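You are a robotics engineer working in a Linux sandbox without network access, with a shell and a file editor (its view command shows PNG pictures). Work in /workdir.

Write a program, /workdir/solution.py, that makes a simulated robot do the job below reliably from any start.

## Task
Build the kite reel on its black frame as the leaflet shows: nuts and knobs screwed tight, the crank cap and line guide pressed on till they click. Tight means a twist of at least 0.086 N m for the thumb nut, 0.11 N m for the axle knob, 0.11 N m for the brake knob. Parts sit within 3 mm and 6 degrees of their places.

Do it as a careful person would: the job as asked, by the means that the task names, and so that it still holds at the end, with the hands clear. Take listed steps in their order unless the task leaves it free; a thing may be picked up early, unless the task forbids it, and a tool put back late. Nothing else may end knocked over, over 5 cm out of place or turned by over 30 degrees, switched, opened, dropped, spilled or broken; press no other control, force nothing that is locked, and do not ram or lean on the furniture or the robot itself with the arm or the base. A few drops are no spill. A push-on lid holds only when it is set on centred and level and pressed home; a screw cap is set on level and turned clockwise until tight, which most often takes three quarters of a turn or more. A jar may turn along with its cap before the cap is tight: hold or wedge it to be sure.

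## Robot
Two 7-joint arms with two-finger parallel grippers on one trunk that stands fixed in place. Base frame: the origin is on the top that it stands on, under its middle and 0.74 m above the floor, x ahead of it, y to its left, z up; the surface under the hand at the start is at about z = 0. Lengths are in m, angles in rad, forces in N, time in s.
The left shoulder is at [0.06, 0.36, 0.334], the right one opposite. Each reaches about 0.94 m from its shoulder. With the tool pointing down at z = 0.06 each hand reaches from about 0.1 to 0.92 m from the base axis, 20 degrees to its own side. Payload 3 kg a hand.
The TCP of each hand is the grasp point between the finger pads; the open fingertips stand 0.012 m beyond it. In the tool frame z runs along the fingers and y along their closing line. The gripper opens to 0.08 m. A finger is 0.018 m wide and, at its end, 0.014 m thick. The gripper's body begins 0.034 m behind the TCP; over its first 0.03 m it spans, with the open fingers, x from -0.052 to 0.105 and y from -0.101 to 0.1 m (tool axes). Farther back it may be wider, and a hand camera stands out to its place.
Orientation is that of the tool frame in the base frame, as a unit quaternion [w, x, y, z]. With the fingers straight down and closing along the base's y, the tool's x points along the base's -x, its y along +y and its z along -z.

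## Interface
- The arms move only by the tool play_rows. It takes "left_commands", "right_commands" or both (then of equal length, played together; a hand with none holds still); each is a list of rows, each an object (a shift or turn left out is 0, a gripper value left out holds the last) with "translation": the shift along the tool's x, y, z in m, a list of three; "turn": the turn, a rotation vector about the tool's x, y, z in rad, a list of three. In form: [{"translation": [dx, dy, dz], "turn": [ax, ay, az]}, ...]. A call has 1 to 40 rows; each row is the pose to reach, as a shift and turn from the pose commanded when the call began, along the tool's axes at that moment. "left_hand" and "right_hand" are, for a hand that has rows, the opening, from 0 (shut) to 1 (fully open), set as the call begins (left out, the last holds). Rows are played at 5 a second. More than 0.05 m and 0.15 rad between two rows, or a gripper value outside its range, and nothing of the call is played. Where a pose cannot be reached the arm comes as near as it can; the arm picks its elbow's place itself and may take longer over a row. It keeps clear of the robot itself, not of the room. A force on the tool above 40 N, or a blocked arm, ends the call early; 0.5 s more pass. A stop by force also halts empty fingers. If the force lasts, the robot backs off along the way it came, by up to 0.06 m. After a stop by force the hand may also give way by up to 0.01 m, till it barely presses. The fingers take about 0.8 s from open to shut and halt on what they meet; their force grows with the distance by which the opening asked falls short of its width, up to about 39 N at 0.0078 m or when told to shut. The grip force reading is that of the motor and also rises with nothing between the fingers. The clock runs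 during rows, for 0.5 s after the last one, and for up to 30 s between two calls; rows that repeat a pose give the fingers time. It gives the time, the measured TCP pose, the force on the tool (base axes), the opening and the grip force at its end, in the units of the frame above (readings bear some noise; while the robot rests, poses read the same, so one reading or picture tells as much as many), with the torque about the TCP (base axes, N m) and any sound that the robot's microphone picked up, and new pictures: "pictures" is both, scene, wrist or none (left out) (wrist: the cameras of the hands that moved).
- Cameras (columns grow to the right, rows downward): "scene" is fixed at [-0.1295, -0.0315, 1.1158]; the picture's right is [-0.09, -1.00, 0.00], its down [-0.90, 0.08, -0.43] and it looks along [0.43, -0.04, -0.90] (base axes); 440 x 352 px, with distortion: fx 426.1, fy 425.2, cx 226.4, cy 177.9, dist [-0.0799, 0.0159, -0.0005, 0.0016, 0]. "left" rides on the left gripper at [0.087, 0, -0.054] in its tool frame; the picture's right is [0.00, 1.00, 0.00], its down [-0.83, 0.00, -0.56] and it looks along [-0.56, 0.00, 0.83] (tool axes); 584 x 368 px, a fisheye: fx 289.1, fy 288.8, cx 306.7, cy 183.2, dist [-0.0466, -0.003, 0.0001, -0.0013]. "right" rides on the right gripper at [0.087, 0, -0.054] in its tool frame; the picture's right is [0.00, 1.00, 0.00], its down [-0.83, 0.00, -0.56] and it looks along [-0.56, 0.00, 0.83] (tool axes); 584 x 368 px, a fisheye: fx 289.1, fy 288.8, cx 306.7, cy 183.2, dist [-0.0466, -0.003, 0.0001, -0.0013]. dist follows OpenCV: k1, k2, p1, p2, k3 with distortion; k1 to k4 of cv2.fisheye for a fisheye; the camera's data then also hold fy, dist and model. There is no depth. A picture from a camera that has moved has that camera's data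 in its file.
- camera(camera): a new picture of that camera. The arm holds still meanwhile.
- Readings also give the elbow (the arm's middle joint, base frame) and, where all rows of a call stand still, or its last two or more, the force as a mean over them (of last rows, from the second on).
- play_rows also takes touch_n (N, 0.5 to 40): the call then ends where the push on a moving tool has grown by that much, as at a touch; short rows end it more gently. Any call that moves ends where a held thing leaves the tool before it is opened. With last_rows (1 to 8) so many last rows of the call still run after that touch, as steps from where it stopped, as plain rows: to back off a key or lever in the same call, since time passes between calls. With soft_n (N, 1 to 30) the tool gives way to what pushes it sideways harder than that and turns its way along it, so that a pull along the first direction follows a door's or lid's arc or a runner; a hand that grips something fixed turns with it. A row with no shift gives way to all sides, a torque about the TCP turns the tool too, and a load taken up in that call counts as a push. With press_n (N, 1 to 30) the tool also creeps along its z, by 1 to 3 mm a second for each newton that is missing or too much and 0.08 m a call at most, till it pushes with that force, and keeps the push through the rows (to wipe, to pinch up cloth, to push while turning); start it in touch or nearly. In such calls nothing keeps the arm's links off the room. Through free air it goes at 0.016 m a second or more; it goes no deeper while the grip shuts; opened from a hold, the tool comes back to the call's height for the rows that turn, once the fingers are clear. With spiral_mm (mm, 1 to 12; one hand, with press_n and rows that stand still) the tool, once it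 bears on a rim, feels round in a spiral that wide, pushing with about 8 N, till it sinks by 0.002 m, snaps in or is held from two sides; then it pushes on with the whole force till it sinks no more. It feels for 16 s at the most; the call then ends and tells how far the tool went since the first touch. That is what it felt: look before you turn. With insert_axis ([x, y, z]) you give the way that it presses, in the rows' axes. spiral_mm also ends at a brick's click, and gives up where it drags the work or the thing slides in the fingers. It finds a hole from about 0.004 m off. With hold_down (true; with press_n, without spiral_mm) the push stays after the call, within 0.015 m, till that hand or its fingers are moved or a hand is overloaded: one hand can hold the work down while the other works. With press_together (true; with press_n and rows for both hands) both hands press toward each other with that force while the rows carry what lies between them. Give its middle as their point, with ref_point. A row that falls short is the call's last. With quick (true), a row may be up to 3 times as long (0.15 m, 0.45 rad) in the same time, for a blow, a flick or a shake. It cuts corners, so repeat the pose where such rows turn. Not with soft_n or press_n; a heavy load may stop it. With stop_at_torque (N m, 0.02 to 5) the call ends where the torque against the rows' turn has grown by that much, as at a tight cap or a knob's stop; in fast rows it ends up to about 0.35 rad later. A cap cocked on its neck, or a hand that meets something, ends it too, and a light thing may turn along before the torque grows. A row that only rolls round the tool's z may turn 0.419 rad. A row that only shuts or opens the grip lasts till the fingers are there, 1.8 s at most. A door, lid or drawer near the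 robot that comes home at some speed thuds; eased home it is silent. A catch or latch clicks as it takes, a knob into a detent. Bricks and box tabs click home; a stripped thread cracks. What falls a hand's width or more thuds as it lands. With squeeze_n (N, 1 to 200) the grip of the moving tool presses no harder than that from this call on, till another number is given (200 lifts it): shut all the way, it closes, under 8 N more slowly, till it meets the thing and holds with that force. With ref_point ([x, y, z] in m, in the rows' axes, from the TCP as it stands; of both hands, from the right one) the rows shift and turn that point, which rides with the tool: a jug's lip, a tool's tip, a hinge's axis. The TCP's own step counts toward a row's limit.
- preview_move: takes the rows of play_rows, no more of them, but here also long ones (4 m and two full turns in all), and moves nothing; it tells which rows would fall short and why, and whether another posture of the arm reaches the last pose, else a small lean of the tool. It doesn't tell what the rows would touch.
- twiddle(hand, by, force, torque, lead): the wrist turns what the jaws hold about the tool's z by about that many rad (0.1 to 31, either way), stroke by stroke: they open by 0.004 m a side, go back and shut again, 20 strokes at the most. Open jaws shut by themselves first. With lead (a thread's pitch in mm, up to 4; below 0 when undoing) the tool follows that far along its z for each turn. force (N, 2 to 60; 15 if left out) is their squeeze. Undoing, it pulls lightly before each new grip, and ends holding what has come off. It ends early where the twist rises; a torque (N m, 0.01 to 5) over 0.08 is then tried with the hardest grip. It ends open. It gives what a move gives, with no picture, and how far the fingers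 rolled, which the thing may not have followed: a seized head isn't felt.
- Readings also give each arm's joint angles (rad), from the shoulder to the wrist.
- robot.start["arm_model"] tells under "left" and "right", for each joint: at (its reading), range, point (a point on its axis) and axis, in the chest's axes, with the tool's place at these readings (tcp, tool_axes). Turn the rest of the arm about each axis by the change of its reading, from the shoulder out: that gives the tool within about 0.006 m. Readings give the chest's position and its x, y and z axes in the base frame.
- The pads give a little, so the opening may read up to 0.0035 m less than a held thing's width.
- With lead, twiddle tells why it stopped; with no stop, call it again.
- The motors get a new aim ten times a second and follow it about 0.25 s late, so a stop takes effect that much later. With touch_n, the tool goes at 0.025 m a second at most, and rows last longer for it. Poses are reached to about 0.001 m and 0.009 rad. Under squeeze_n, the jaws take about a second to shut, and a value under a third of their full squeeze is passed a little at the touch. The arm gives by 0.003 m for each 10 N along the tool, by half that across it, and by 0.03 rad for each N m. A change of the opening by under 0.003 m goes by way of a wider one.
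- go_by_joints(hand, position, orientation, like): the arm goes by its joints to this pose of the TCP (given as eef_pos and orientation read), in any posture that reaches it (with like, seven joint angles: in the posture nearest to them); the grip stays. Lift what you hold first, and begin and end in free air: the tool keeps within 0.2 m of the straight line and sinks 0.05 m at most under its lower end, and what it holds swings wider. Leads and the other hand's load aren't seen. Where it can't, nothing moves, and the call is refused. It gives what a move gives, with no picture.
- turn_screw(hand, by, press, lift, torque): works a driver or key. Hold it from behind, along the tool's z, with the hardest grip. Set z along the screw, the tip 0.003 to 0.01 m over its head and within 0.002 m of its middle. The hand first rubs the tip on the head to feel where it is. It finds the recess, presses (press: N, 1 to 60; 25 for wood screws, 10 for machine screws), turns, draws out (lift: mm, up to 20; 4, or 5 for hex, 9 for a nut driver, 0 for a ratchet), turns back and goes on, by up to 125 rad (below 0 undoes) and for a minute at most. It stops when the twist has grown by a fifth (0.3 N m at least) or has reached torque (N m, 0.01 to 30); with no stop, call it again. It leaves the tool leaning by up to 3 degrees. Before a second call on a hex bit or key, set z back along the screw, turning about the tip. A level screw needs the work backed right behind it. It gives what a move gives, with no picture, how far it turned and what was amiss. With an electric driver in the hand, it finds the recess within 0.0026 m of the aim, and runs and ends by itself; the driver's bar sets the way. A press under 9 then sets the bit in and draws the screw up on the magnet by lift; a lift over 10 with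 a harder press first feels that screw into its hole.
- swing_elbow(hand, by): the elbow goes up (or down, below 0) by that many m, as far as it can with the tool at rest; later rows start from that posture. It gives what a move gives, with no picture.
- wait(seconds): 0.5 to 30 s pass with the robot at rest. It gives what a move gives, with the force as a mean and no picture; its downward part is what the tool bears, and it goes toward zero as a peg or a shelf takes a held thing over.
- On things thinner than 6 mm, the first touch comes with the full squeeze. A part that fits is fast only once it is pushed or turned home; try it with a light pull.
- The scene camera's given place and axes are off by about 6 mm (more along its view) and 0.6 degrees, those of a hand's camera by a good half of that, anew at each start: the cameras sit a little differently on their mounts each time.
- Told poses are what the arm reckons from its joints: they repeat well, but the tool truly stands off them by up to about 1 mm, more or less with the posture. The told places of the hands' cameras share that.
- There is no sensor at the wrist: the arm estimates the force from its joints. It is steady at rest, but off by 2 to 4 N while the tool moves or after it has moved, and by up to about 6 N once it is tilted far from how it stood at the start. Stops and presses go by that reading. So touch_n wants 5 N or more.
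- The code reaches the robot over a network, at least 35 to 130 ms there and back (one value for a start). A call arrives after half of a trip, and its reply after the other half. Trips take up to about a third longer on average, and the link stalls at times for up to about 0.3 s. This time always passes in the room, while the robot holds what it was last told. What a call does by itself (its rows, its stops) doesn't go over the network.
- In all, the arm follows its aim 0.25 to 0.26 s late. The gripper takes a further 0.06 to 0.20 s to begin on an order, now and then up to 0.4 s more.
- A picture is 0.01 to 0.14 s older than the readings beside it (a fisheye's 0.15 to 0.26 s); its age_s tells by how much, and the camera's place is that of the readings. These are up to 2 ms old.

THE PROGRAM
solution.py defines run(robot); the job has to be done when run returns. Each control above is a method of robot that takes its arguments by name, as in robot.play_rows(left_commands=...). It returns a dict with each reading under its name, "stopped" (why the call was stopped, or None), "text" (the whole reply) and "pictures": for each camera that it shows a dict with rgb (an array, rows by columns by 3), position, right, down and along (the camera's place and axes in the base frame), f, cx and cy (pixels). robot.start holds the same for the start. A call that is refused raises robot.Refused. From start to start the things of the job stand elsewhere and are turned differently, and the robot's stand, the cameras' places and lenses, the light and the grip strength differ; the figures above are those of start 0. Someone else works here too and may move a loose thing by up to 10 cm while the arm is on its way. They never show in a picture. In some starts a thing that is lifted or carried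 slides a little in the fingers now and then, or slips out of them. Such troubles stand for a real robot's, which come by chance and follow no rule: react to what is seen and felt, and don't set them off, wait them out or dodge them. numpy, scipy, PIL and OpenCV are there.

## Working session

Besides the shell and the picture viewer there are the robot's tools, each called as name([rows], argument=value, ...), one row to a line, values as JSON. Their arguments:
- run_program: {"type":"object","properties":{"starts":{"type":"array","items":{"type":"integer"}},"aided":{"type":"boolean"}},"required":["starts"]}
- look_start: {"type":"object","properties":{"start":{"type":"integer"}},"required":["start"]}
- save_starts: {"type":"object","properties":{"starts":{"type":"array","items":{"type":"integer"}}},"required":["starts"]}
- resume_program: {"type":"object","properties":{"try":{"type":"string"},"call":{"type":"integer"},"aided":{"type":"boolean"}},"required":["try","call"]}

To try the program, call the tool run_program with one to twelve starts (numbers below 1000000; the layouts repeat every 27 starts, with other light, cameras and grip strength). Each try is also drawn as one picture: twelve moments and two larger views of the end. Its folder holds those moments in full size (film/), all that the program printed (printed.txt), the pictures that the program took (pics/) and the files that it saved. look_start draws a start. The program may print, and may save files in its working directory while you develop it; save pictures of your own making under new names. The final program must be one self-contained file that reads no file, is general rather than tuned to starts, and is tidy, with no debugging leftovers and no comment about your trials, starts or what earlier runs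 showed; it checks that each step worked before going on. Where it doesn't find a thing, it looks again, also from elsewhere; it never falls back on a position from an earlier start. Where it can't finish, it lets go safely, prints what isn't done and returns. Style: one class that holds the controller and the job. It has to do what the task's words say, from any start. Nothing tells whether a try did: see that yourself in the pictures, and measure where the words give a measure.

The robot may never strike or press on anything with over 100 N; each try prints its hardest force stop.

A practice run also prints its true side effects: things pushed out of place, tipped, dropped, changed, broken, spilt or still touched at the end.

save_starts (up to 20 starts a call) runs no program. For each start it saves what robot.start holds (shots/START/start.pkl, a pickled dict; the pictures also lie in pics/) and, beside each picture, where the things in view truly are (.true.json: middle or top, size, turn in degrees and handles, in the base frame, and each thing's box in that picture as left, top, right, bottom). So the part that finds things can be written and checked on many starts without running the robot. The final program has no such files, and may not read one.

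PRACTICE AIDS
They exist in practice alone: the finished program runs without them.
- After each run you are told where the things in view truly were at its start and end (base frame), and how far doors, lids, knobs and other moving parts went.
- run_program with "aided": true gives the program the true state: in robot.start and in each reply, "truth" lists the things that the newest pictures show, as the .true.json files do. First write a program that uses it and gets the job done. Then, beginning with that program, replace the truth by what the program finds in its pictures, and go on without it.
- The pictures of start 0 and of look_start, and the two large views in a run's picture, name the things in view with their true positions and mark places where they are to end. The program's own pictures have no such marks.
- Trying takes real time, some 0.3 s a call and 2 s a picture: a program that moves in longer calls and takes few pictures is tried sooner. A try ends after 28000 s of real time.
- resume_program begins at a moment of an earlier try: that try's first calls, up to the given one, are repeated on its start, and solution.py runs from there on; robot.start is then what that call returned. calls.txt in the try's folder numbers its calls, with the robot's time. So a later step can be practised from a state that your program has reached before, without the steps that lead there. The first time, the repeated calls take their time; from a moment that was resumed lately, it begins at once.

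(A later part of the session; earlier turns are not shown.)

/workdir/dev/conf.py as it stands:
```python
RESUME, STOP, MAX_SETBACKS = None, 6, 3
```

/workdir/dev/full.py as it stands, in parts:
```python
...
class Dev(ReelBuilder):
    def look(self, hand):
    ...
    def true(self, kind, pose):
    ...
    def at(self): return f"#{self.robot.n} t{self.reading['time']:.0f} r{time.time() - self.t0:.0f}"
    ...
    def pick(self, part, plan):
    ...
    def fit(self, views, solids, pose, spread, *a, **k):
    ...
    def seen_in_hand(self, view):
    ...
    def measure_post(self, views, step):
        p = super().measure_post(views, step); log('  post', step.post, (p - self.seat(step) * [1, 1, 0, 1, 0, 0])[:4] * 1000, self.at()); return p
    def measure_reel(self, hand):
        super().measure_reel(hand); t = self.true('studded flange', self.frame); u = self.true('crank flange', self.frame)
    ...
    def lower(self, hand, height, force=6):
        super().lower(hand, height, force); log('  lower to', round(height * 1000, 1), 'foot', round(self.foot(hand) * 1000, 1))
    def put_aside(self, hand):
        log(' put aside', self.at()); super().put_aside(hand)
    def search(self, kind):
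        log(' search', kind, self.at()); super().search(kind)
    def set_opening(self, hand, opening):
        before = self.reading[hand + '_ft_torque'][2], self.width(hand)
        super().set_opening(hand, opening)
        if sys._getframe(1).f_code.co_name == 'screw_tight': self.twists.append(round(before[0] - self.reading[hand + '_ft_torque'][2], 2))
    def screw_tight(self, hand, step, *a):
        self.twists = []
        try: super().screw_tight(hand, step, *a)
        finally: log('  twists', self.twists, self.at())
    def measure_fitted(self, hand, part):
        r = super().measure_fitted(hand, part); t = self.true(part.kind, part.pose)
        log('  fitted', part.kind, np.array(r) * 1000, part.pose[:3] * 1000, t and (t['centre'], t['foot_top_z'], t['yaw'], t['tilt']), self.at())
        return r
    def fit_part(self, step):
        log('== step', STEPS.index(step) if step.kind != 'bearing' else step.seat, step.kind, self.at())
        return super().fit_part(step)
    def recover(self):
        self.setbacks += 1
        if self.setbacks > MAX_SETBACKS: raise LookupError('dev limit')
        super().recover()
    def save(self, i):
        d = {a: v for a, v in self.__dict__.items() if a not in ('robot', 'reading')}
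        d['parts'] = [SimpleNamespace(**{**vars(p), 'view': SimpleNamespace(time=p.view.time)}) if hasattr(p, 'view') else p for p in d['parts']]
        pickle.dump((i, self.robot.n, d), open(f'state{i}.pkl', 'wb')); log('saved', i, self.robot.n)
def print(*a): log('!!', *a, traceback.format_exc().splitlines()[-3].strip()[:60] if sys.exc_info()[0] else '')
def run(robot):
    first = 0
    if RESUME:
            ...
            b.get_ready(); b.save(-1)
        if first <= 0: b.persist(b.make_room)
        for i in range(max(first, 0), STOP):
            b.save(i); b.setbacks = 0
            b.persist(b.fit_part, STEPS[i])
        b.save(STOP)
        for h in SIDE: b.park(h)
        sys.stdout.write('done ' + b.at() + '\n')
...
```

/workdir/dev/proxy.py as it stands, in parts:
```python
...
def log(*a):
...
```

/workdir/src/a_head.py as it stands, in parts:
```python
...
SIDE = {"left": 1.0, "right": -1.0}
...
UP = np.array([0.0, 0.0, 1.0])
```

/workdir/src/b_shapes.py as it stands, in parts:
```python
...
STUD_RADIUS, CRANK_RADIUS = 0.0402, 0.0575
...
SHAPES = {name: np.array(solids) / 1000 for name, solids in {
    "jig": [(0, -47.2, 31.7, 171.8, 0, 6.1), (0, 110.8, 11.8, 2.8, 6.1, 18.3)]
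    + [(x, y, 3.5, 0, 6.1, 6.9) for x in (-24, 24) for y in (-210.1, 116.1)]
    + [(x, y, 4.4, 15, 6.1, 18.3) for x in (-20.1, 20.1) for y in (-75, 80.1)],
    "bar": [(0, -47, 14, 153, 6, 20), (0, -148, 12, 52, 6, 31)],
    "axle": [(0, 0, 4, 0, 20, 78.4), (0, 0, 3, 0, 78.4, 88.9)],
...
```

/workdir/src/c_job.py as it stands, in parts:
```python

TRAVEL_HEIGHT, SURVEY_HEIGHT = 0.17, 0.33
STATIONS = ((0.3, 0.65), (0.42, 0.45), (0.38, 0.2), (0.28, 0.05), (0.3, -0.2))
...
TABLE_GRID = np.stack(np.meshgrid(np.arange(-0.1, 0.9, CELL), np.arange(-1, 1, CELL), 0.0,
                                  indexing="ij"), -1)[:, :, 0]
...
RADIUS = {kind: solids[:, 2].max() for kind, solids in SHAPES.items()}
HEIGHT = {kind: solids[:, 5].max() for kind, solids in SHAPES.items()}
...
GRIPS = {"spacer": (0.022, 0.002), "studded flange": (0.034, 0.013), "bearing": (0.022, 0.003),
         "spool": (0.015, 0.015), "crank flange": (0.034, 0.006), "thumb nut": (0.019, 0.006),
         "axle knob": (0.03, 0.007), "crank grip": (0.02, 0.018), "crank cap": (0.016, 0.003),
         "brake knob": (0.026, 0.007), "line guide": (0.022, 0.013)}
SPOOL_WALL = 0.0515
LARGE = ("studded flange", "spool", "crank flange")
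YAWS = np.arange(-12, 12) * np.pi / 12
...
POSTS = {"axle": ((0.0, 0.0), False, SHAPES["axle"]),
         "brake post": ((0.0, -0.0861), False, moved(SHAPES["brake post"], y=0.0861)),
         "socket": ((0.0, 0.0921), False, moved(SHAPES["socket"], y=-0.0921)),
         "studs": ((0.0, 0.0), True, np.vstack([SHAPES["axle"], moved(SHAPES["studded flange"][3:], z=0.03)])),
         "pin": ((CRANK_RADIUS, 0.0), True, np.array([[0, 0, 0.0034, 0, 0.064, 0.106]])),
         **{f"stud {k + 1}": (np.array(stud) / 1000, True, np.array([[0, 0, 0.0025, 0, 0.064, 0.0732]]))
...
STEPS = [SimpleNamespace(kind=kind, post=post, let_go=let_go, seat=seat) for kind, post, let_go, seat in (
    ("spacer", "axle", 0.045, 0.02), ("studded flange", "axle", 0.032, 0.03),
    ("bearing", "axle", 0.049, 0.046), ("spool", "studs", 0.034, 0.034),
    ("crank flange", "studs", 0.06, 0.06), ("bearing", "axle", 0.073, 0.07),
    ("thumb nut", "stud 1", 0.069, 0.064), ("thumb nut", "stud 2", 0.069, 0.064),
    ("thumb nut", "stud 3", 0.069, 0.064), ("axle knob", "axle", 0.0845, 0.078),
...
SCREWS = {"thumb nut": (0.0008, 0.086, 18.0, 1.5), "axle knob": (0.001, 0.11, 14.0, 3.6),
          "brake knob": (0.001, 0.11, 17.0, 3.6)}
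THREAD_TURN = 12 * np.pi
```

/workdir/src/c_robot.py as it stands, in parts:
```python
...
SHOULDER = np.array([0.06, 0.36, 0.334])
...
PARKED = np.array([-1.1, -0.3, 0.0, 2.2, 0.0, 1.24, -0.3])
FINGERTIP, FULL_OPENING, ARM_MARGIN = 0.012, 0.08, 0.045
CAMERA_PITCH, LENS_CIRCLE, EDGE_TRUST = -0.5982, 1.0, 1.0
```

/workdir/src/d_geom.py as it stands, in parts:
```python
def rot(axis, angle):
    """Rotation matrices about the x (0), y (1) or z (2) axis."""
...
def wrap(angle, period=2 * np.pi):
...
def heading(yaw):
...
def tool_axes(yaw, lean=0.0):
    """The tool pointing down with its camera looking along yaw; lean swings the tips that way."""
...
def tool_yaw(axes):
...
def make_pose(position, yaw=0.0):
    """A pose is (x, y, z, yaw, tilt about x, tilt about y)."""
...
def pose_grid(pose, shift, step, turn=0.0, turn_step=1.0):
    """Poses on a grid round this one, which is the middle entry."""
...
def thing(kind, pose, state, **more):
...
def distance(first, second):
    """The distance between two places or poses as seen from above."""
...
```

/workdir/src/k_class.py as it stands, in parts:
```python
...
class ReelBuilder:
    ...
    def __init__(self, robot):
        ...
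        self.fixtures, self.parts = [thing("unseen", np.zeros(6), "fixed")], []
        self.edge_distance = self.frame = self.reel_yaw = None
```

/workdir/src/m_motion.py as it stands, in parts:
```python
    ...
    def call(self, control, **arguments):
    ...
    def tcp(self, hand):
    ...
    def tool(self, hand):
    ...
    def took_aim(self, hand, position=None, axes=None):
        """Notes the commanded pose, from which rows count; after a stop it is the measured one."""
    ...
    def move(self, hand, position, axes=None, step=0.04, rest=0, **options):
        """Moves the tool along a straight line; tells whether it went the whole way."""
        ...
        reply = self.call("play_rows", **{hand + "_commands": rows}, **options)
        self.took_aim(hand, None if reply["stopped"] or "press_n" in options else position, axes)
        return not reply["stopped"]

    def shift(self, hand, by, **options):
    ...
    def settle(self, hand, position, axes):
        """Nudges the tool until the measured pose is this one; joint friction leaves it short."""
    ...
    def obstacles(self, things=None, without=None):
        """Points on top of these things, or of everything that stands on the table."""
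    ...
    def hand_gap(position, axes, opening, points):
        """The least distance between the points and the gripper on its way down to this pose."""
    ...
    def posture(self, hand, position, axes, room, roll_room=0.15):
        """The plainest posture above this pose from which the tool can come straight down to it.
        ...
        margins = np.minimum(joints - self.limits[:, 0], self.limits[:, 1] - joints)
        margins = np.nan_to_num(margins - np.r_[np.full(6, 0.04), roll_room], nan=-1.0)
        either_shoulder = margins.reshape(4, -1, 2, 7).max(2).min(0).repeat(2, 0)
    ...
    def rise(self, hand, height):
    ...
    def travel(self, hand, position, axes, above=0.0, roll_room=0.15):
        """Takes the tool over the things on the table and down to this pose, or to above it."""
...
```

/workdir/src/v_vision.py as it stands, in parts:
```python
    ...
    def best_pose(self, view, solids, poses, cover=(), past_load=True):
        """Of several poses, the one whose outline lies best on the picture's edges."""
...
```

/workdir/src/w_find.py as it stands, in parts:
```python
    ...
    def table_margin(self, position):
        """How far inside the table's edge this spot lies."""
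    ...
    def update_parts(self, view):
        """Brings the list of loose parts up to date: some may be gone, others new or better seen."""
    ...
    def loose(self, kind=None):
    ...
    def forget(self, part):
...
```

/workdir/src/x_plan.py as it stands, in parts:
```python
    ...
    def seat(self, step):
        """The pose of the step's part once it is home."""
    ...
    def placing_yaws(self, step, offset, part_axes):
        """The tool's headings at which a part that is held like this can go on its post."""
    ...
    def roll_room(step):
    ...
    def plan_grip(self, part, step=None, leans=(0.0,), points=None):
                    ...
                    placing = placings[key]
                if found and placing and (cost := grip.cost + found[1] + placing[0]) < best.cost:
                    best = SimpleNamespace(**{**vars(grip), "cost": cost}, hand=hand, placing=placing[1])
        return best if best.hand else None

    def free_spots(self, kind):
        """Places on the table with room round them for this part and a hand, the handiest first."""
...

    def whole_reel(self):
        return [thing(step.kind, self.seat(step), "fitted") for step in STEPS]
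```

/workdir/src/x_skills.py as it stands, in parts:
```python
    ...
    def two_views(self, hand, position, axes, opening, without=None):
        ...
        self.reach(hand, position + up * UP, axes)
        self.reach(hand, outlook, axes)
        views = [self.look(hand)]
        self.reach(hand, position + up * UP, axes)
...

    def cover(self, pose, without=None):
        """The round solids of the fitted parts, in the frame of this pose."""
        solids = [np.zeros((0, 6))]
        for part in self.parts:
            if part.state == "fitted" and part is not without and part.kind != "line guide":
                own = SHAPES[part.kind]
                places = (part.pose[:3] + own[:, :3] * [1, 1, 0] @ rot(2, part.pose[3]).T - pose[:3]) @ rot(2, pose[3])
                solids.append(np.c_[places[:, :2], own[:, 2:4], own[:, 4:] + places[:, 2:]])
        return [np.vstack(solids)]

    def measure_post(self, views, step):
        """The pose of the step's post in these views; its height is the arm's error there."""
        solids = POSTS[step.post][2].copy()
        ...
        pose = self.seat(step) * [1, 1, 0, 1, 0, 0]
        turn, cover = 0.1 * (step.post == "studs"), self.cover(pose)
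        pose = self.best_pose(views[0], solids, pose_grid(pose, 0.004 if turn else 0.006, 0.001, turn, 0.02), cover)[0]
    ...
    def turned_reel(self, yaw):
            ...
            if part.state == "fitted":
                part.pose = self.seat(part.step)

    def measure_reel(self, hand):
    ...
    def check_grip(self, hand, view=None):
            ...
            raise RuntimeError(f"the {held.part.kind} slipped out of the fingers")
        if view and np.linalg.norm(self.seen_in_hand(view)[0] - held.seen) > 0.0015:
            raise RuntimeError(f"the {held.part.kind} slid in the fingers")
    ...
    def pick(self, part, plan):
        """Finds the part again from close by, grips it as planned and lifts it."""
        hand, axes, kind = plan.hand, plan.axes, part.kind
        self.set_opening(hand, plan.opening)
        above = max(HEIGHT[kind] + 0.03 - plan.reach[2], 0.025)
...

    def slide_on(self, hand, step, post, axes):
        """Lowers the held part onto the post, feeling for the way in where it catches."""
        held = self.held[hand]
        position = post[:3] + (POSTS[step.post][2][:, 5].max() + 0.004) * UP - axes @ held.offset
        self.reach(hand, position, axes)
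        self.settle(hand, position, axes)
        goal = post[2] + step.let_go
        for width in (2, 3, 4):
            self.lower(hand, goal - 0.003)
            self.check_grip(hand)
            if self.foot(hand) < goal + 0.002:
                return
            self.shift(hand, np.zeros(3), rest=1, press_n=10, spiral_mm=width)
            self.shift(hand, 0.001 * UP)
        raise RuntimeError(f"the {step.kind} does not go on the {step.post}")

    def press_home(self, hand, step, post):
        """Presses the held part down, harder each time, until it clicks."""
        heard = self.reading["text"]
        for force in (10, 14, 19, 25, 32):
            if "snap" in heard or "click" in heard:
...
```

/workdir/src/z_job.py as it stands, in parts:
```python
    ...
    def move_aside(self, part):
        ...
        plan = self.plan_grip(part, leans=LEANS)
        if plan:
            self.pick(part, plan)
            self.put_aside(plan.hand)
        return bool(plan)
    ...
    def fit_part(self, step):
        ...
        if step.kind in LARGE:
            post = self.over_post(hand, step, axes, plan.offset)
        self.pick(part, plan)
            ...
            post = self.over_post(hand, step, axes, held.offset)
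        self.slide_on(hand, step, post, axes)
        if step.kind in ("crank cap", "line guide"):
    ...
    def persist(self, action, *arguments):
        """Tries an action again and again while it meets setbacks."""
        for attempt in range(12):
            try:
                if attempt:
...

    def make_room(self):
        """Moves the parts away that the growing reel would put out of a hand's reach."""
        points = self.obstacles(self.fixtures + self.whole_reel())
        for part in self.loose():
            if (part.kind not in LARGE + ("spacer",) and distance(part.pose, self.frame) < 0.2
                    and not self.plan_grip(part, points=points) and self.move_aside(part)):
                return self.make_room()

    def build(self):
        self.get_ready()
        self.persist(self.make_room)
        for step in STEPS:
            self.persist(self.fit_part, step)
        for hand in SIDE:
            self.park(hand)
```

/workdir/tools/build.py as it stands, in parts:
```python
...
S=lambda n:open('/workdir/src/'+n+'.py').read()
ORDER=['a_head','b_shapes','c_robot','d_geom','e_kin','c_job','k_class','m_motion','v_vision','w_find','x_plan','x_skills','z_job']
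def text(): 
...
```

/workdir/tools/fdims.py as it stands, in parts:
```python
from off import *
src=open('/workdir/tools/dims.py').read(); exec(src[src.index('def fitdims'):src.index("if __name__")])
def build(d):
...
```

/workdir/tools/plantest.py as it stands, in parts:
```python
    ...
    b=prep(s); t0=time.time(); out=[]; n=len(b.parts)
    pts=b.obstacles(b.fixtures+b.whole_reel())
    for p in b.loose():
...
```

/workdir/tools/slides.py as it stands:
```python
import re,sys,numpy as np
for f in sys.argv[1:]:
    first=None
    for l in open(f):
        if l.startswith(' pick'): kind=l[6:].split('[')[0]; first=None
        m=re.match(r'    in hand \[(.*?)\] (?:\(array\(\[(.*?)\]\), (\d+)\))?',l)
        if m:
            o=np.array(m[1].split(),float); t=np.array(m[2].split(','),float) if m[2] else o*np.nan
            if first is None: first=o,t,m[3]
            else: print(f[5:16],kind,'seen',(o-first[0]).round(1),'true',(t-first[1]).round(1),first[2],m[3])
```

```bash
cd /workdir; python3 - <<'E'
import re
def sub(f,a,b):
    t=open('src/'+f+'.py').read(); assert t.count(a)==1,(f,a,t.count(a)); open('src/'+f+'.py','w').write(t.replace(a,b))
def replace_def(f,name,new):
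    t=open('src/'+f+'.py').read()
    m=re.search(r'    (@staticmethod\n    )?def '+name+r'\(.*?(?=\n    def |\n    @static|\n    # ---|\Z)',t,re.S); assert m,name
    open('src/'+f+'.py','w').write(t[:m.start()]+new.strip('\n')+'\n'+t[m.end():] if new.strip() else t[:m.start()]+t[m.end()+1:])
open('tools/ed.py','w').write('''import re
def sub(f,a,b):
    f='/workdir/'+(f if '/' in f else 'src/'+f)+'.py'; t=open(f).read(); assert t.count(a)==1,(f,a,t.count(a)); open(f,'w').write(t.replace(a,b))
def rdef(f,name,new):
    f='/workdir/'+(f if '/' in f else 'src/'+f)+'.py'; t=open(f).read()
    m=re.search(r'    (@staticmethod\\n    )?def '+name+r'\\(.*?(?=\\n    def |\\n    @static|\\n    # ---|\\Z)',t,re.S); assert m,name
    open(f,'w').write(t[:m.start()]+new.strip('\\n')+'\\n'+t[m.end():] if new.strip() else t[:m.start()]+t[m.end()+1:])
''')
E
cat > /tmp/e.py <<'E'
import sys; sys.path.insert(0,'/workdir/tools')
from ed import *
sub('m_motion','''        self.took_aim(hand, None if reply["stopped"] or "press_n" in options else position, axes)
        return not reply["stopped"]
''','''        short = "out of reach" in reply["text"]
        self.took_aim(hand, None if reply["stopped"] or short or "press_n" in options else position, axes)
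        return not (reply["stopped"] or short and np.linalg.norm(position - self.tcp(hand)) > 0.003)
''')
sub('m_motion','np.r_[np.full(6, 0.04), roll_room]','np.r_[JOINT_MARGINS, roll_room]')
sub('c_robot','FINGERTIP, FULL','JOINT_MARGINS = np.array([0.04, 0.04, 0.04, 0.09, 0.04, 0.04])\nFINGERTIP, FULL')
sub('c_job','SPOOL_WALL = 0.0515','SPOOL_WALL = 0.0502')
sub('c_job','TRAVEL_HEIGHT, SURVEY_HEIGHT = 0.17, 0.33','INSPECTION_HEIGHT, TRAVEL_HEIGHT, SURVEY_HEIGHT = 0.135, 0.17, 0.33')
sub('k_class','self.edge_distance = self.frame = self.reel_yaw = None','self.edge_distance = self.frame = self.reel_yaw = None\n        self.tried = []')
sub('x_plan','''                if found and placing and (cost := grip.cost + found[1] + placing[0]) < best.cost:
''','''                repeats = sum(1 + (abs(wrap(tool_yaw(grip.axes) - yaw)) < 0.4)
                              for kind, used, yaw in self.tried if (kind, used) == (part.kind, hand))
                if found and placing and (cost := grip.cost + found[1] + placing[0] + repeats / 2) < best.cost:
''')
rdef('x_plan','free_spots','''
    def free_spots(self, kind, start):
        """Places on the table where this part can wait until its turn, the nearest first."""
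        points = self.obstacles(self.fixtures + self.parts + self.whole_reel())
        spots = TABLE_GRID[::5, ::5].reshape(-1, 3)
        gaps = np.minimum(cKDTree(points[:, :2]).query(spots[:, :2])[0], self.table_margin(spots) - 0.03)
        gaps -= RADIUS[kind]
        bases = np.hypot(spots[:, 0] - SHOULDER[0], np.abs(spots[:, 1]) - SHOULDER[1])
        usable = (gaps > 0.035) & (bases > 0.22 + RADIUS[kind]) & (spots[:, 0] > 0.17)
        costs = (np.linalg.norm(spots - self.frame[:3], axis=1) + np.linalg.norm(spots - start, axis=1)
                 - 6 * np.minimum(gaps, 0.07))
        for spot in spots[usable][np.argsort(costs[usable])][:60]:
            plan = self.plan_grip(thing(kind, make_pose(spot), "loose"), points=points)
            if plan and plan.gap > 0.01:
                yield spot
''')
rdef('x_plan','whole_reel','''
    def whole_reel(self):
        return [thing(step.kind, self.seat(step), "fitted") for step in STEPS]

    def handiest(self, position, axes):
        """The hand that reaches this pose most easily."""
        room = cKDTree(self.obstacles())
        return min(SIDE, key=lambda hand: (self.posture(hand, position, axes, room) or (None, np.inf))[1]
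                   + 0.3 * (hand in self.resting))
''')
sub('x_skills','''        self.reach(hand, outlook, axes)
''','''        self.move(hand, outlook, axes)
''')
rdef('x_skills','cover','''
    def cover(self, pose, without=None):
        """The solids of the parts that are on the reel, in the frame of this pose."""
        solids = [np.zeros((0, 6))]
        for part in self.parts:
            if part.state == "fitted" and part is not without and part.step.post not in ("socket", "brake post"):
                own = SHAPES[part.kind]
                places = part.pose[:3] + own[:, :3] * [1, 1, 0] @ rot(2, part.pose[3]).T
                places = (places - pose[:3]) @ rot(2, pose[3])
                solids.append(np.c_[places[:, :2], own[:, 2:4], own[:, 4:] + places[:, 2:]])
        return np.vstack(solids)
''')
sub('x_skills','turn, cover = 0.1 * (step.post == "studs"), self.cover(pose)','turn, cover = 0.1 * (step.post == "studs"), [self.cover(pose)]')
sub('x_skills','''                part.pose = self.seat(part.step)
''','''                part.pose[[0, 1, 3]] = self.seat(part.step)[[0, 1, 3]]
''')
rdef('x_skills','measure_reel','''
    def measure_reel(self):
        """Finds the axle and the reel's heading from above; tells which hand looked."""
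        position, axes = self.frame[:3] + [0.03, 0, 0.16], tool_axes(0.0)
        hand = self.handiest(position, axes)
        self.approach(hand, position, axes, 0.0)
        view, pose = self.look(hand), make_pose(self.frame[:3] * [1, 1, 0], self.reel_yaw)
        solids = np.vstack([SHAPES["axle"], self.cover(pose)])
        radii = np.hypot(solids[:, 0], solids[:, 1])
        half = np.pi if radii.max() > STUD_RADIUS + 0.01 else np.pi / 3
        pose = max((self.best_pose(view, solids[radii > 0.01],
                                   pose_grid(pose + [0, 0, 0, turn, 0, 0], 0.002, 0.001, 0.03, 0.015),
                                   [solids[radii < 0.01]])
                    for turn in np.arange(-half, half, 0.075)), key=lambda found: found[1])[0]
        pose = self.fit([view], solids, pose, [0.002, 0.002, 0.0005, 0.05, 0, 0])[0]
        self.frame[:2] = pose[:2]
        self.turned_reel(pose[3])
        return hand
''')
sub('x_skills','''        if view and np.linalg.norm(self.seen_in_hand(view)[0] - held.seen) > 0.0015:''',
'''        allowed = 0.0022 if held.part.kind in LARGE else 0.0015
        if view and np.linalg.norm(self.seen_in_hand(view)[0] - held.seen) > allowed:''')
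sub('x_skills','''        hand, axes, kind = plan.hand, plan.axes, part.kind
''','''        hand, axes, kind = plan.hand, plan.axes, part.kind
''')
rdef('x_skills','put_aside','''
    def put_aside(self, hand):
        """Stands the held part upright on a free spot of the table."""
        held = self.held[hand]
        kind, upright = held.part.kind, held.axes.T
        self.rise(hand, TRAVEL_HEIGHT)
        yaws = sorted(YAWS[::2], key=lambda yaw: abs(wrap(yaw - tool_yaw(self.tool(hand)))))
        for spot in self.free_spots(kind, self.tcp(hand) * [1, 1, 0]):
            points = self.obstacles()
            if np.linalg.norm(points[:, :2] - spot[:2], axis=1).min() < RADIUS[kind] + 0.03:
                continue
            for axes in (rot(2, yaw - tool_yaw(upright)) @ upright for yaw in yaws):
                position = spot - axes @ held.offset
                if self.hand_gap(position, axes, 0.05, points) > 0.01 and self.travel(hand, position, axes, 0.07):
                    break
            else:
                self.check_grip(hand)
                continue
            self.check_grip(hand)
            self.update_parts(self.look(hand))
            if np.linalg.norm(self.obstacles()[:, :2] - spot[:2], axis=1).min() > RADIUS[kind] + 0.025:
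                self.reach(hand, position + 0.015 * UP)
                self.lower(hand, -0.004)
                self.check_grip(hand)
                held.part.trust = 0.0
                self.let_go(hand, make_pose(spot, np.arctan2(*(axes @ held.axes)[[1, 0], 0])), "loose")
                self.shift(hand, 0.05 * UP, step=0.01)
                return
        raise RuntimeError(f"there is no room to set the {kind} down")
''')
rdef('x_skills','over_post','''
    def find_post(self, hand, step, axes, offset):
        """Measures the step's post with the empty hand, held as it will be with the part in it."""
        position = np.r_[self.seat(step)[:2], step.let_go] - axes @ offset
        above = POSTS[step.post][2][:, 5].max() + 0.014 - step.let_go
        self.set_opening(hand, 0.04)
        self.approach(hand, position, axes, above + 0.04, self.roll_room(step))
        return self.measure_post(self.two_views(hand, position + above * UP, axes, 0.04), step)
''')
rdef('x_skills','slide_on','''
    def slide_on(self, hand, step, post, axes):
        """Carries the held part to the post and lowers it, feeling for the way in where it catches."""
        goal = post[2] + step.let_go
        position = np.r_[post[:2], goal] - axes @ self.held[hand].offset
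        above = POSTS[step.post][2][:, 5].max() + 0.005 - step.let_go
        self.approach(hand, position, axes, above + 0.01, self.roll_room(step))
        self.check_grip(hand, self.look(hand))
        self.reach(hand, position + above * UP, axes)
        self.settle(hand, position + above * UP, axes)
        for width in (2, 3, 4, 0):
            self.lower(hand, goal - 0.003)
            self.check_grip(hand)
            if self.foot(hand) < goal + 0.002:
                return
            if width:
                self.shift(hand, np.zeros(3), rest=1, press_n=10, spiral_mm=width)
                self.shift(hand, 0.001 * UP)
        raise RuntimeError(f"the {step.kind} does not go on the {step.post}")
''')
rdef('x_skills','screw_tight','''
    def go_round(self, hand, place, opening):
        """Lowers the open fingers until their tips are at this place, on either side of what is there."""
        position, axes = place + FINGERTIP * UP, self.aim[hand][1]
        self.set_opening(hand, opening)
        self.reach(hand, np.r_[place[:2], self.aim[hand][0][2]])
        self.reach(hand, position + 0.02 * UP)
        self.settle(hand, position + 0.02 * UP, axes)
        self.shift(hand, -0.02 * UP, step=0.01, touch_n=10)
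        if self.tcp(hand)[2] > position[2] + 0.003:
            raise RuntimeError("the fingers met something on their way down")

    def screw_tight(self, hand, step, pose):
        """Turns the part at this pose stroke by stroke, until the fingers slip on it.

        The squeeze limits the twist, which is read as the torque that goes when the fingers open.
        """
        pitch, wanted, squeeze, stroke = SCREWS[step.kind]
        (width, tips), depth = GRIPS[step.kind], max(0.0, pose[2] - step.seat)
        self.go_round(hand, pose[:3] + tips * UP, width + 0.008)
        turned, ahead, tight = 0.0, 0.0, 0
        while turned < 2 * THREAD_TURN:
            if step.kind == "thumb nut" and turned + stroke > THREAD_TURN - 2:
                stroke = 0.7
            self.roll(hand, -stroke / 2 - ahead)
            sink = min(depth, pitch * stroke / 2 / np.pi)
            self.roll(hand, stroke, sink, 5, squeeze_n=squeeze, **{hand + "_hand": 0.0})
            turned, ahead, depth = turned + stroke, stroke / 2, depth - sink
            gripped, loaded = self.width(hand), self.reading[hand + "_ft_torque"][2]
            self.set_opening(hand, width + 0.008)
            twist = abs(loaded - self.reading[hand + "_ft_torque"][2])
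            if gripped < width - 0.005:
                break
            tight = tight + 1 if twist > wanted + 0.04 else 0
            if tight == 2:
                self.roll(hand, -ahead)
                return
            if turned > THREAD_TURN + 5 and not tight:
                squeeze = min(squeeze + 1, 26.0)
        raise RuntimeError(f"the {step.kind} does not get tight")

    def seat_bearing(self, hand, step, pose):
        """Feels whether the bearing is down in its hub, and rocks the hub sideways until it is."""
        top = step.seat + HEIGHT["bearing"]
        for sway in (0.001, 0.0015, 0.002, 0.0025, 0.0):
            self.go_round(hand, np.r_[pose[:2], top + 0.012], 0.012)
            self.shift(hand, -0.016 * UP, step=0.003, rest=2, touch_n=8)
            seated = self.tcp(hand)[2] - FINGERTIP < top + 0.0012
            self.shift(hand, 0.015 * UP)
            if seated:
                return
            if sway:
                self.go_round(hand, np.r_[pose[:2], top - 0.0075], 0.042)
                self.shift(hand, np.zeros(3), rest=5, squeeze_n=15, **{hand + "_hand": 0.0})
                rows = [{"translation": (sway * heading(angle)).tolist()} for angle in np.arange(24) * np.pi / 4]
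                self.call("play_rows", **{hand + "_commands": rows + [{"translation": [0.0, 0.0, 0.0]}]})
                self.set_opening(hand, 0.042)
                self.shift(hand, 0.025 * UP)
        raise RuntimeError("the bearing does not sink into its hub")
''')
rdef('x_skills','measure_fitted','''
    def inspect(self, part):
        """Looks at a part on its post from above; gives its pose there, and forgets it if it is gone."""
        hand, step = part.hand, part.step
        axes = tool_axes(part.tool_yaw + self.seat(step)[3])
        position = np.r_[part.pose[:2], step.let_go + GRIPS[part.kind][1] + FINGERTIP]
        self.rise(hand, INSPECTION_HEIGHT)
        self.set_opening(hand, 0.06)
        if distance(self.tcp(hand), position) > 0.06 or abs(wrap(tool_yaw(self.tool(hand)) - tool_yaw(axes))) > 0.3:
            self.approach(hand, position, axes, INSPECTION_HEIGHT - position[2], self.roll_room(step))
        views = self.two_views(hand, np.r_[position[:2], INSPECTION_HEIGHT], axes, 0.06)
        solids, cover = SHAPES[part.kind], [self.cover(part.pose, part)]
        pose = self.best_pose(views[0], solids, pose_grid(part.pose, 0.003, 0.001), cover)[0]
        pose, worth = self.fit(views, solids, pose, [0.003, 0.003, 0.003, 0, 0, 0], cover)
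        if worth < 0.3:
            self.forget(part)
            raise RuntimeError(f"the {part.kind} is not on its {step.post}")
        return pose

    def turn_reel_home(self):
        """Turns the reel by its crank until the crank points at the robot, as in the leaflet."""
        for _ in range(4):
            self.measure_reel()
            turn = wrap(self.frame[3] + np.pi - self.reel_yaw)
            if abs(turn) < 0.02:
                return
            grip = next(part for part in self.parts if part.kind == "crank grip" and part.state == "fitted")
            hand, pose = grip.hand, self.inspect(grip)
            self.go_round(hand, pose[:3] + 0.022 * UP, 0.03)
            self.shift(hand, np.zeros(3), rest=5, squeeze_n=10, **{hand + "_hand": 0.0})
            for yaw in self.reel_yaw + np.linspace(0, turn, 2 + int(abs(turn) / 0.15))[1:]:
                self.shift(hand, CRANK_RADIUS * (heading(yaw) - heading(self.reel_yaw)), step=0.003)
                self.turned_reel(yaw)
            self.set_opening(hand, 0.03)
            self.rise(hand, INSPECTION_HEIGHT)
        raise RuntimeError("the crank does not stay where it is turned")
''')
rdef('z_job','fit_part','''
    def set_on(self, step):
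        """Fetches the step's part and sets it on its post; the cap and the guide are pressed home."""
        plan, part = self.choose(step)
        hand, axes = plan.hand, plan.placing
        self.tried.append((step.kind, hand, tool_yaw(plan.axes)))
        post = self.find_post(hand, step, axes, plan.offset)
        self.pick(part, plan)
        held = self.held[hand]
        yaws = self.placing_yaws(step, held.offset, held.axes)
        axes = tool_axes(min(yaws, key=lambda yaw: abs(wrap(yaw - tool_yaw(axes)))))
        self.slide_on(hand, step, post, axes)
        if step.kind in ("crank cap", "line guide"):
            self.press_home(hand, step, post)
        part, pose = held.part, self.seat(step)
        if step.kind in SCREWS:
            pose[2] = self.foot(hand) - post[2]
        part.step, part.hand, part.tool_yaw = step, hand, tool_yaw(axes) - pose[3]
        self.reach(hand, self.tcp(hand) + 0.0003 * UP, axes)
        self.let_go(hand, pose, "fitted")
        self.shift(hand, 0.02 * UP, step=0.01)
        return part

    def fit_part(self, step):
        """One try at a step of the leaflet; a part that is on its post already is only made fast."""
        if POSTS[step.post][1]:
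            self.measure_reel()
        part = next((part for part in self.parts if part.state == "fitted" and part.step is step), None)
        part = part or self.set_on(step)
        pose = self.inspect(part)
        if step.kind == "bearing":
            self.seat_bearing(part.hand, step, pose)
        if step.kind in SCREWS:
            part.pose[2] = (part.pose[2] + step.seat) / 2
            self.screw_tight(part.hand, step, pose)
            part.pose[2] = step.seat
            pose = self.inspect(part)
        if step.kind != "bearing" and pose[2] > step.seat + 0.003:
            raise RuntimeError(f"the {step.kind} is not down on its seat")
''')
sub('z_job','''        if plan:
            self.pick(part, plan)''','''        if plan:
            self.tried.append((part.kind, plan.hand, tool_yaw(plan.axes)))
            self.pick(part, plan)''')
sub('z_job','''        for attempt in range(12):
''','''        self.tried = []
        for attempt in range(12):
''')
rdef('z_job','make_room','''
    def make_room(self):
        """Moves the parts away that the growing reel would put out of a hand's reach."""
        for _ in range(6):
            for part in self.loose():
                last = max(k for k, step in enumerate(STEPS) if step.kind == part.kind)
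                points = self.obstacles(self.fixtures + self.whole_reel()[:last])
                if (distance(part.pose, self.frame) < RADIUS[part.kind] + 0.19 and last > 1
                        and not self.plan_grip(part, points=points) and self.move_aside(part)):
                    break
            else:
                return
''')
sub('z_job','''            self.persist(self.fit_part, step)
''','''            self.persist(self.fit_part, step)
            if step.kind == "crank cap":
                self.persist(self.turn_reel_home)
''')
f='dev/full'
rdef(f,'measure_reel','''
    def measure_reel(self):
        hand = super().measure_reel(); t = self.true('studded flange', self.frame); u = self.true('crank flange', self.frame)
        log('  reel', hand, self.frame[:2] * 1000, round(np.degrees(self.reel_yaw), 1), [(t['centre'], t['yaw'] - 90) for t in (t, u) if t and t['centre'][2] > .04], self.at())
''')
rdef(f,'measure_fitted','''
    def inspect(self, part):
        r = super().inspect(part); t = self.true(part.kind, part.pose)
        log('  fitted', part.kind, r[:3] * 1000, t and (t['centre'], t['foot_top_z'], t['yaw'], t['tilt']), self.at())
        return r
''')
sub(f,"            b.persist(b.fit_part, STEPS[i])\n","            b.persist(b.fit_part, STEPS[i])\n            if i == 11: b.persist(b.turn_reel_home)\n")
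E
python3 /tmp/e.py && echo "RESUME, STOP, MAX_SETBACKS = None, 14, 4" > dev/conf.py && python3 tools/build.py proxy full; cd tools; export OMP_NUM_THREADS=1; (python3 plantest.py 0 1 2 3 4 5 6 7 8 9 14 15 > /tmp/p1 2>&1 & python3 plantest.py 16 17 18 19 20 21 22 23 24 25 26 11 12 13 > /tmp/p2 2>&1; wait); cat /tmp/p1 /tmp/p2 | cut -c1-330
```

```text
1659 lines
0 14 PRE bearing(0.50,-0.06)r+0.00 c0.0; PRE crank grip(0.24,-0.06)l+0.00 c0.3; PRE line guide(0.23,-0.11)l+0.00 c0.1 [16s]
1 14 PRE line guide(0.44,-0.06)l+0.00 c0.3; thumb nut(0.08,-0.23)l+0.35 c1.5; axle knob(0.19,-0.41)l+0.42 c2.8; ok crank cap(0.20,0.30)r+0.00 c3.4 [27s]
2 15 PRE bearing(0.27,-0.19)l+0.00 c0.0; PRE crank cap(0.26,-0.12)l+0.00 c1.2; PRE crank cap(0.26,-0.13)l+0.00 c0.1; ok spacer(0.07,0.15)r+0.00 c3.2; ok crank flange(0.34,-0.45)r+0.00 c4.3; ok brake knob(0.31,-0.61)r+0.00 c3.8; line guide(0.08,-0.06)l-0.80 c4.2 [19s]
3 14 PRE line guide(0.24,-0.13)l+0.20 c1.1; ok spacer(0.25,0.33)r+0.00 c3.2; brake knob(0.29,-0.49)r-0.35 c2.0 [21s]
4 14 PRE crank grip(0.24,-0.06)l+0.00 c0.1; crank flange(0.32,-0.40)l+0.20 c0.9; ok line guide(0.22,0.31)r+0.00 c6.0 [17s]
5 14 PRE crank grip(0.41,0.21)r+0.00 c0.1; PRE thumb nut(0.46,0.25)r+0.00 c0.1; PRE crank cap(0.41,0.27)r+0.00 c0.1; spacer(0.23,0.52)l-0.50 c2.4; ok studded flange(0.36,0.45)l+0.00 c6.3; line guide(0.39,0.60)l+0.00 c0.2 [21s]
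6 14 PRE thumb nut(0.25,-0.09)l+0.00 c0.1; PRE brake knob(0.39,-0.09)l+0.00 c0.2; PRE line guide(0.18,-0.12)l+0.00 c0.3; bearing(0.13,0.24)r+0.20 c1.5; bearing(0.03,-0.25)l+0.35 c2.6 [29s]
7 14 PRE bearing(0.26,-0.15)l+0.00 c0.0; PRE thumb nut(0.40,-0.17)l+0.00 c0.1; PRE line guide(0.46,-0.05)l+0.00 c0.0; thumb nut(0.17,-0.28)l+0.20 c1.8 [24s]
8 15 PRE thumb nut(0.29,0.12)r+0.00 c1.3; ok studded flange(0.34,0.40)l+0.00 c5.4; thumb nut(0.12,-0.24)l+0.20 c1.5 [26s]
9 14 PRE line guide(0.41,0.11)r+0.00 c1.5; studded flange(0.19,0.53)l-0.50 c5.4; crank cap(0.24,0.39)r-0.50 c2.5 [25s]
14 14 PRE bearing(0.21,0.11)r+0.00 c1.2; PRE crank grip(0.20,0.15)r+0.00 c0.0; PRE crank cap(0.36,0.29)r+0.00 c0.4; studded flange(0.21,0.49)l-0.50 c5.9; crank flange(0.14,-0.21)l+0.00 c0.7; ok thumb nut(0.10,0.08)r+0.00 c3.3; axle knob(0.30,-0.20)l+0.00 c0.1 [19s]
15 14 PRE line guide(0.41,-0.03)l+0.00 c0.3 [17s]
16 14 PRE bearing(0.19,0.03)r+0.00 c0.2; spacer(0.18,0.50)l-0.90 c4.1; ok thumb nut(0.26,-0.38)l+0.00 c3.4; ok line guide(0.07,0.20)r+0.00 c3.1 [20s]
17 14 PRE bearing(0.42,-0.04)l+0.00 c0.1; PRE bearing(0.41,0.00)r+0.00 c0.0; PRE line guide(0.45,-0.08)l-0.80 c4.8; PRE crank cap(0.24,0.07)r+0.00 c0.2; spool(0.23,0.46)l-0.60 c2.9; ok axle knob(0.21,-0.35)l+0.00 c4.2; ok brake knob(0.34,-0.46)r+0.00 c3.3 [27s]
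18 13 PRE bearing(0.13,-0.07)l+0.00 c0.6; PRE bearing(0.17,-0.09)l+0.00 c1.0; PRE crank grip(0.18,-0.01)l+0.00 c0.3; PRE crank cap(0.14,0.03)r+0.00 c0.9; spacer(0.07,0.24)r+0.35 c2.9; spool(0.22,0.43)r-0.50 c2.7; thumb nut(0.05,-0.24)l+0.35 c2.0; line guide(0.03,0.15)r-0.35 c3.1 [49s]
19 14 PRE bearing(0.43,0.07)r+0.00 c0.0; PRE thumb nut(0.27,-0.03)r+0.00 c0.1; PRE thumb nut(0.43,-0.11)l+0.00 c1.0; thumb nut(0.19,-0.52)r-0.60 c2.8; crank cap(0.10,0.03)r+0.42 c3.3 [50s]
20 13 PRE bearing(0.42,-0.22)l+0.00 c0.0; PRE axle knob(0.27,-0.17)l+0.00 c0.2; bearing(0.10,0.02)r+0.42 c3.1; crank cap(0.16,0.26)r+0.20 c1.9; ok brake knob(0.46,-0.66)r+0.00 c3.3; line guide(0.11,0.21) NONE [39s]
21 14 PRE crank grip(0.25,0.04)r+0.00 c0.1; PRE axle knob(0.28,-0.04)r+0.00 c1.2; bearing(0.19,-0.32)l+0.20 c1.7; brake knob(0.30,-0.46)l+0.35 c1.5 [24s]
22 14 PRE bearing(0.45,0.15)r+0.00 c0.1; ok studded flange(0.38,0.38)l+0.00 c3.7; bearing(0.06,0.51)l-0.80 c3.5; ok thumb nut(0.27,-0.40)l+0.00 c3.2 [19s]
23 14 PRE line guide(0.27,-0.03)l+0.00 c1.3; ok spacer(0.33,0.48)l+0.00 c3.8; crank grip(0.23,0.48)l-0.60 c2.7; crank cap(0.23,0.42)l-0.70 c3.1 [29s]
24 14 PRE thumb nut(0.43,-0.15)l+0.00 c0.1; ok bearing(0.27,-0.58)r+0.00 c3.2 [16s]
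25 14 PRE thumb nut(0.40,-0.16)l+0.00 c0.7; PRE axle knob(0.41,-0.11)l+0.00 c0.1; PRE line guide(0.46,0.01)l+0.00 c0.1; spool(0.23,0.44)l-0.60 c3.0; bearing(0.34,-0.40)l+0.20 c0.9; thumb nut(0.25,-0.43)l+0.20 c1.5; thumb nut(0.18,-0.54)r-0.60 c2.7 [33s]
26 14 PRE bearing(0.27,0.40)r-0.35 c2.7; PRE crank grip(0.40,0.22)r+0.00 c0.1; PRE thumb nut(0.41,0.17)r+0.00 c0.3; ok studded flange(0.41,0.48)l+0.00 c4.3; bearing(0.20,0.48)l-0.70 c3.1; ok axle knob(0.32,-0.26)l+0.00 c3.2; crank cap(0.11,0.67)l-0.20 c1.5 [29s]
11 14 PRE line guide(0.41,-0.03)r-0.50 c2.4; ok bearing(0.09,0.08)r+0.00 c3.3; bearing(0.20,-0.44)l-0.50 c3.2; thumb nut(0.06,-0.24)l+0.20 c1.7; axle knob(0.28,-0.43)l+0.20 c1.1; crank cap(0.07,0.21)r+0.20 c2.4; brake knob(0.22,-0.50)r-0.60 c2.7 [38s]
12 15 PRE thumb nut(0.28,0.00)l+0.00 c0.3; PRE thumb nut(0.28,-0.05)r+0.00 c1.1; PRE brake knob(0.41,0.03)l+0.00 c0.1; PRE crank cap(0.23,0.05)r+0.00 c0.4; PRE line guide(0.24,0.00)l+0.00 c0.1; ok spacer(0.22,0.31)r+0.00 c3.2; spool(0.22,0.52)l-0.50 c2.5 [28s]
13 14 PRE line guide(0.44,-0.09)l-0.35 c2.0; ok crank grip(0.24,0.15)r+0.00 c3.3; ok crank cap(0.07,0.19)r+0.00 c5.2; brake knob(0.12,-0.46)r-1.00 c4.0 [26s]
```

run_program(starts=[0,15,24,11], aided=true)

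```text
start 0: the program ran to its end; ended at 2674 s after 1870 calls; force stops 1, the hardest at 40 N; side effects: none; picture: runs/028_start0/film.png
truly, at the start (base frame, m): reel spacer middle [0.451, -0.102, 0.005], turned -179.0 degrees; studded flange middle [0.429, 0.158, 0.022], turned -86.0 degrees; line spool middle [0.254, 0.297, 0.013], turned -49.0 degrees; crank flange middle [0.42, -0.374, 0.023], turned 40.0 degrees; ball bearing middle [0.445, 0.366, 0.004], turned -153.0 degrees; ball bearing middle [0.497, -0.064, 0.004], turned 21.0 degrees; crank grip middle [0.244, -0.064, 0.017], turned -37.0 degrees; thumb nut middle [0.25, -0.182, 0.009], turned 112.0 degrees; thumb nut middle [0.408, -0.221, 0.009], turned -7.0 degrees; thumb nut middle [0.409, -0.514, 0.009], turned -22.0 degrees; axle knob middle [0.527, -0.573, 0.01], turned -166.0 degrees; brake knob middle [0.332, -0.597, 0.011], turned -93.0 degrees; crank cap middle [0.224, 0.156, 0.006], turned 74.0 degrees; line guide middle [0.228, -0.108, 0.02], turned 159.0 degrees; leaflet middle [0.646, -0.096, 0.133], turned -90.0 degrees; reel frame middle [0.335, -0.107, 0.048], turned -90.0 degrees
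truly, at the end (base frame, m): studded flange middle [0.327, -0.06, 0.06], turned -90.0 degrees; crank flange middle [0.32, -0.062, 0.09], turned -90.0 degrees; crank grip middle [0.263, -0.062, 0.076], turned -38.0 degrees; thumb nut middle [0.303, -0.096, 0.074], turned -52.0 degrees; thumb nut middle [0.361, -0.062, 0.089], turned -20.0 degrees; thumb nut middle [0.303, -0.027, 0.079], turned -77.0 degrees; axle knob middle [0.319, -0.062, 0.096], turned 164.0 degrees; crank cap middle [0.18, -0.04, 0.006], turned 42.0 degrees; line guide middle [0.18, -0.16, 0.02], turned 150.0 degrees; reel frame middle [0.327, -0.107, 0.054], turned -90.0 degrees; leaflet middle [0.646, -0.096, 0.133], turned -90.0 degrees
FAILED step 11 LookupError('dev limit') #1870 t2674 r2921

start 15: the program ran to its end; ended at 2488 s after 1838 calls; force stops 0; side effects: none; picture: runs/028_start15/film.png
truly, at the start (base frame, m): reel spacer middle [0.254, -0.159, 0.005], turned -98.0 degrees; studded flange middle [0.43, 0.295, 0.022], turned -83.0 degrees; line spool middle [0.296, 0.55, 0.013], turned 11.0 degrees; crank flange middle [0.431, -0.431, 0.023], turned -94.0 degrees; ball bearing middle [0.096, 0.142, 0.004], turned 54.0 degrees; ball bearing middle [0.168, 0.086, 0.004], turned 4.0 degrees; crank grip middle [0.363, 0.441, 0.017], turned 45.0 degrees; thumb nut middle [0.414, -0.322, 0.009], turned -163.0 degrees; thumb nut middle [0.4, -0.079, 0.009], turned 22.0 degrees; thumb nut middle [0.028, -0.199, 0.009], turned 140.0 degrees; axle knob middle [0.26, -0.256, 0.01], turned 42.0 degrees; brake knob middle [0.171, -0.246, 0.011], turned -40.0 degrees; line guide middle [0.415, -0.025, 0.02], turned 13.0 degrees; leaflet middle [0.612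, -0.026, 0.133], turned -84.0 degrees; reel frame middle [0.335, -0.007, 0.048], turned -90.0 degrees
truly, at the end (base frame, m): studded flange middle [0.335, 0.041, 0.052], turned -90.0 degrees; line spool middle [0.335, 0.04, 0.047], turned 27.0 degrees; crank flange middle [0.334, 0.041, 0.083], turned -91.0 degrees; crank grip middle [0.276, 0.041, 0.081], turned 44.0 degrees; thumb nut middle [0.315, 0.006, 0.072], turned 43.0 degrees; thumb nut middle [0.375, 0.041, 0.072], turned -164.0 degrees; thumb nut middle [0.315, 0.076, 0.072], turned 126.0 degrees; axle knob middle [0.335, 0.04, 0.088], turned -18.0 degrees; brake knob middle [0.335, -0.046, 0.077], turned -26.0 degrees; crank cap middle [0.276, 0.042, 0.105], turned 83.0 degrees; line guide middle [0.335, 0.132, 0.04], turned -90.0 degrees
done #1838 t2488 r2777

start 24: the program ran to its end; ended at 2768 s after 1866 calls; force stops 0; side effects: none; picture: runs/028_start24/film.png
truly, at the start (base frame, m): reel spacer middle [0.403, -0.095, 0.005], turned 153.0 degrees; studded flange middle [0.319, 0.183, 0.022], turned -14.0 degrees; line spool middle [0.422, 0.392, 0.013], turned 38.0 degrees; crank flange middle [0.468, -0.479, 0.023], turned -17.0 degrees; ball bearing middle [0.207, -0.064, 0.004], turned -126.0 degrees; ball bearing middle [0.272, -0.576, 0.004], turned -89.0 degrees; crank grip middle [0.302, 0.365, 0.017], turned 84.0 degrees; thumb nut middle [0.422, -0.219, 0.009], turned -62.0 degrees; thumb nut middle [0.1, -0.199, 0.009], turned 100.0 degrees; thumb nut middle [0.434, -0.151, 0.009], turned -18.0 degrees; axle knob middle [0.377, -0.336, 0.01], turned 88.0 degrees; brake knob middle [0.251, -0.207, 0.011], turned 72.0 degrees; crank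 cap middle [0.138, 0.209, 0.006], turned -64.0 degrees; line guide middle [0.415, 0.055, 0.02], turned -152.0 degrees; leaflet middle [0.608, -0.01, 0.133], turned -94.0 degrees; reel frame middle [0.335, -0.107, 0.048], turned -90.0 degrees
truly, at the end (base frame, m): studded flange middle [0.335, -0.059, 0.052], turned -83.0 degrees; line spool middle [0.334, -0.061, 0.047], turned 25.0 degrees; crank flange middle [0.334, -0.06, 0.083], turned -84.0 degrees; crank grip middle [0.276, -0.066, 0.081], turned 90.0 degrees; thumb nut middle [0.319, -0.096, 0.072], turned 140.0 degrees; thumb nut middle [0.31, -0.028, 0.072], turned 118.0 degrees; thumb nut middle [0.374, -0.054, 0.072], turned -32.0 degrees; axle knob middle [0.335, -0.06, 0.088], turned -47.0 degrees; brake knob middle [0.335, -0.146, 0.077], turned 72.0 degrees; crank cap middle [0.277, -0.066, 0.105], turned -140.0 degrees; line guide middle [0.335, 0.032, 0.04], turned -90.0 degrees
done #1866 t2768 r3237

start 11: the program ran to its end; ended at 3184 s after 2162 calls; force stops 0; side effects: none; picture: runs/028_start11/film.png
truly, at the start (base frame, m): reel spacer middle [0.249, -0.098, 0.005], turned -6.0 degrees; studded flange middle [0.417, 0.191, 0.022], turned 171.0 degrees; line spool middle [0.444, 0.379, 0.013], turned 27.0 degrees; crank flange middle [0.401, -0.361, 0.023], turned 84.0 degrees; ball bearing middle [0.087, 0.076, 0.004], turned -4.0 degrees; ball bearing middle [0.196, -0.442, 0.004], turned 37.0 degrees; crank grip middle [0.127, -0.085, 0.017], turned -78.0 degrees; thumb nut middle [0.062, -0.238, 0.009], turned 51.0 degrees; thumb nut middle [0.413, -0.185, 0.009], turned 28.0 degrees; thumb nut middle [0.261, -0.31, 0.009], turned 161.0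 degrees; axle knob middle [0.285, -0.427, 0.01], turned -34.0 degrees; brake knob middle [0.222, -0.5, 0.011], turned 71.0 degrees; crank cap middle [0.067, 0.214, 0.006], turned 48.0 degrees; line guide middle [0.408, -0.03, 0.02], turned -82.0 degrees; leaflet middle [0.617, -0.12, 0.133], turned -93.0 degrees; reel frame middle [0.335, -0.107, 0.048], turned -90.0 degrees
truly, at the end (base frame, m): studded flange middle [0.335, -0.059, 0.052], turned 153.0 degrees; line spool middle [0.335, -0.06, 0.047], turned 27.0 degrees; crank flange middle [0.334, -0.059, 0.083], turned -88.0 degrees; crank grip middle [0.276, -0.061, 0.081], turned -104.0 degrees; thumb nut middle [0.313, -0.026, 0.072], turned -136.0 degrees; thumb nut middle [0.375, -0.057, 0.072], turned -110.0 degrees; thumb nut middle [0.317, -0.095, 0.072], turned 46.0 degrees; axle knob middle [0.335, -0.06, 0.088], turned -138.0 degrees; brake knob middle [0.335, -0.146, 0.077], turned 100.0 degrees; crank cap middle [0.276, -0.061, 0.105], turned 66.0 degrees; line guide middle [0.335, 0.032, 0.04], turned 90.0 degrees
done #2140 t3184 r3625
```

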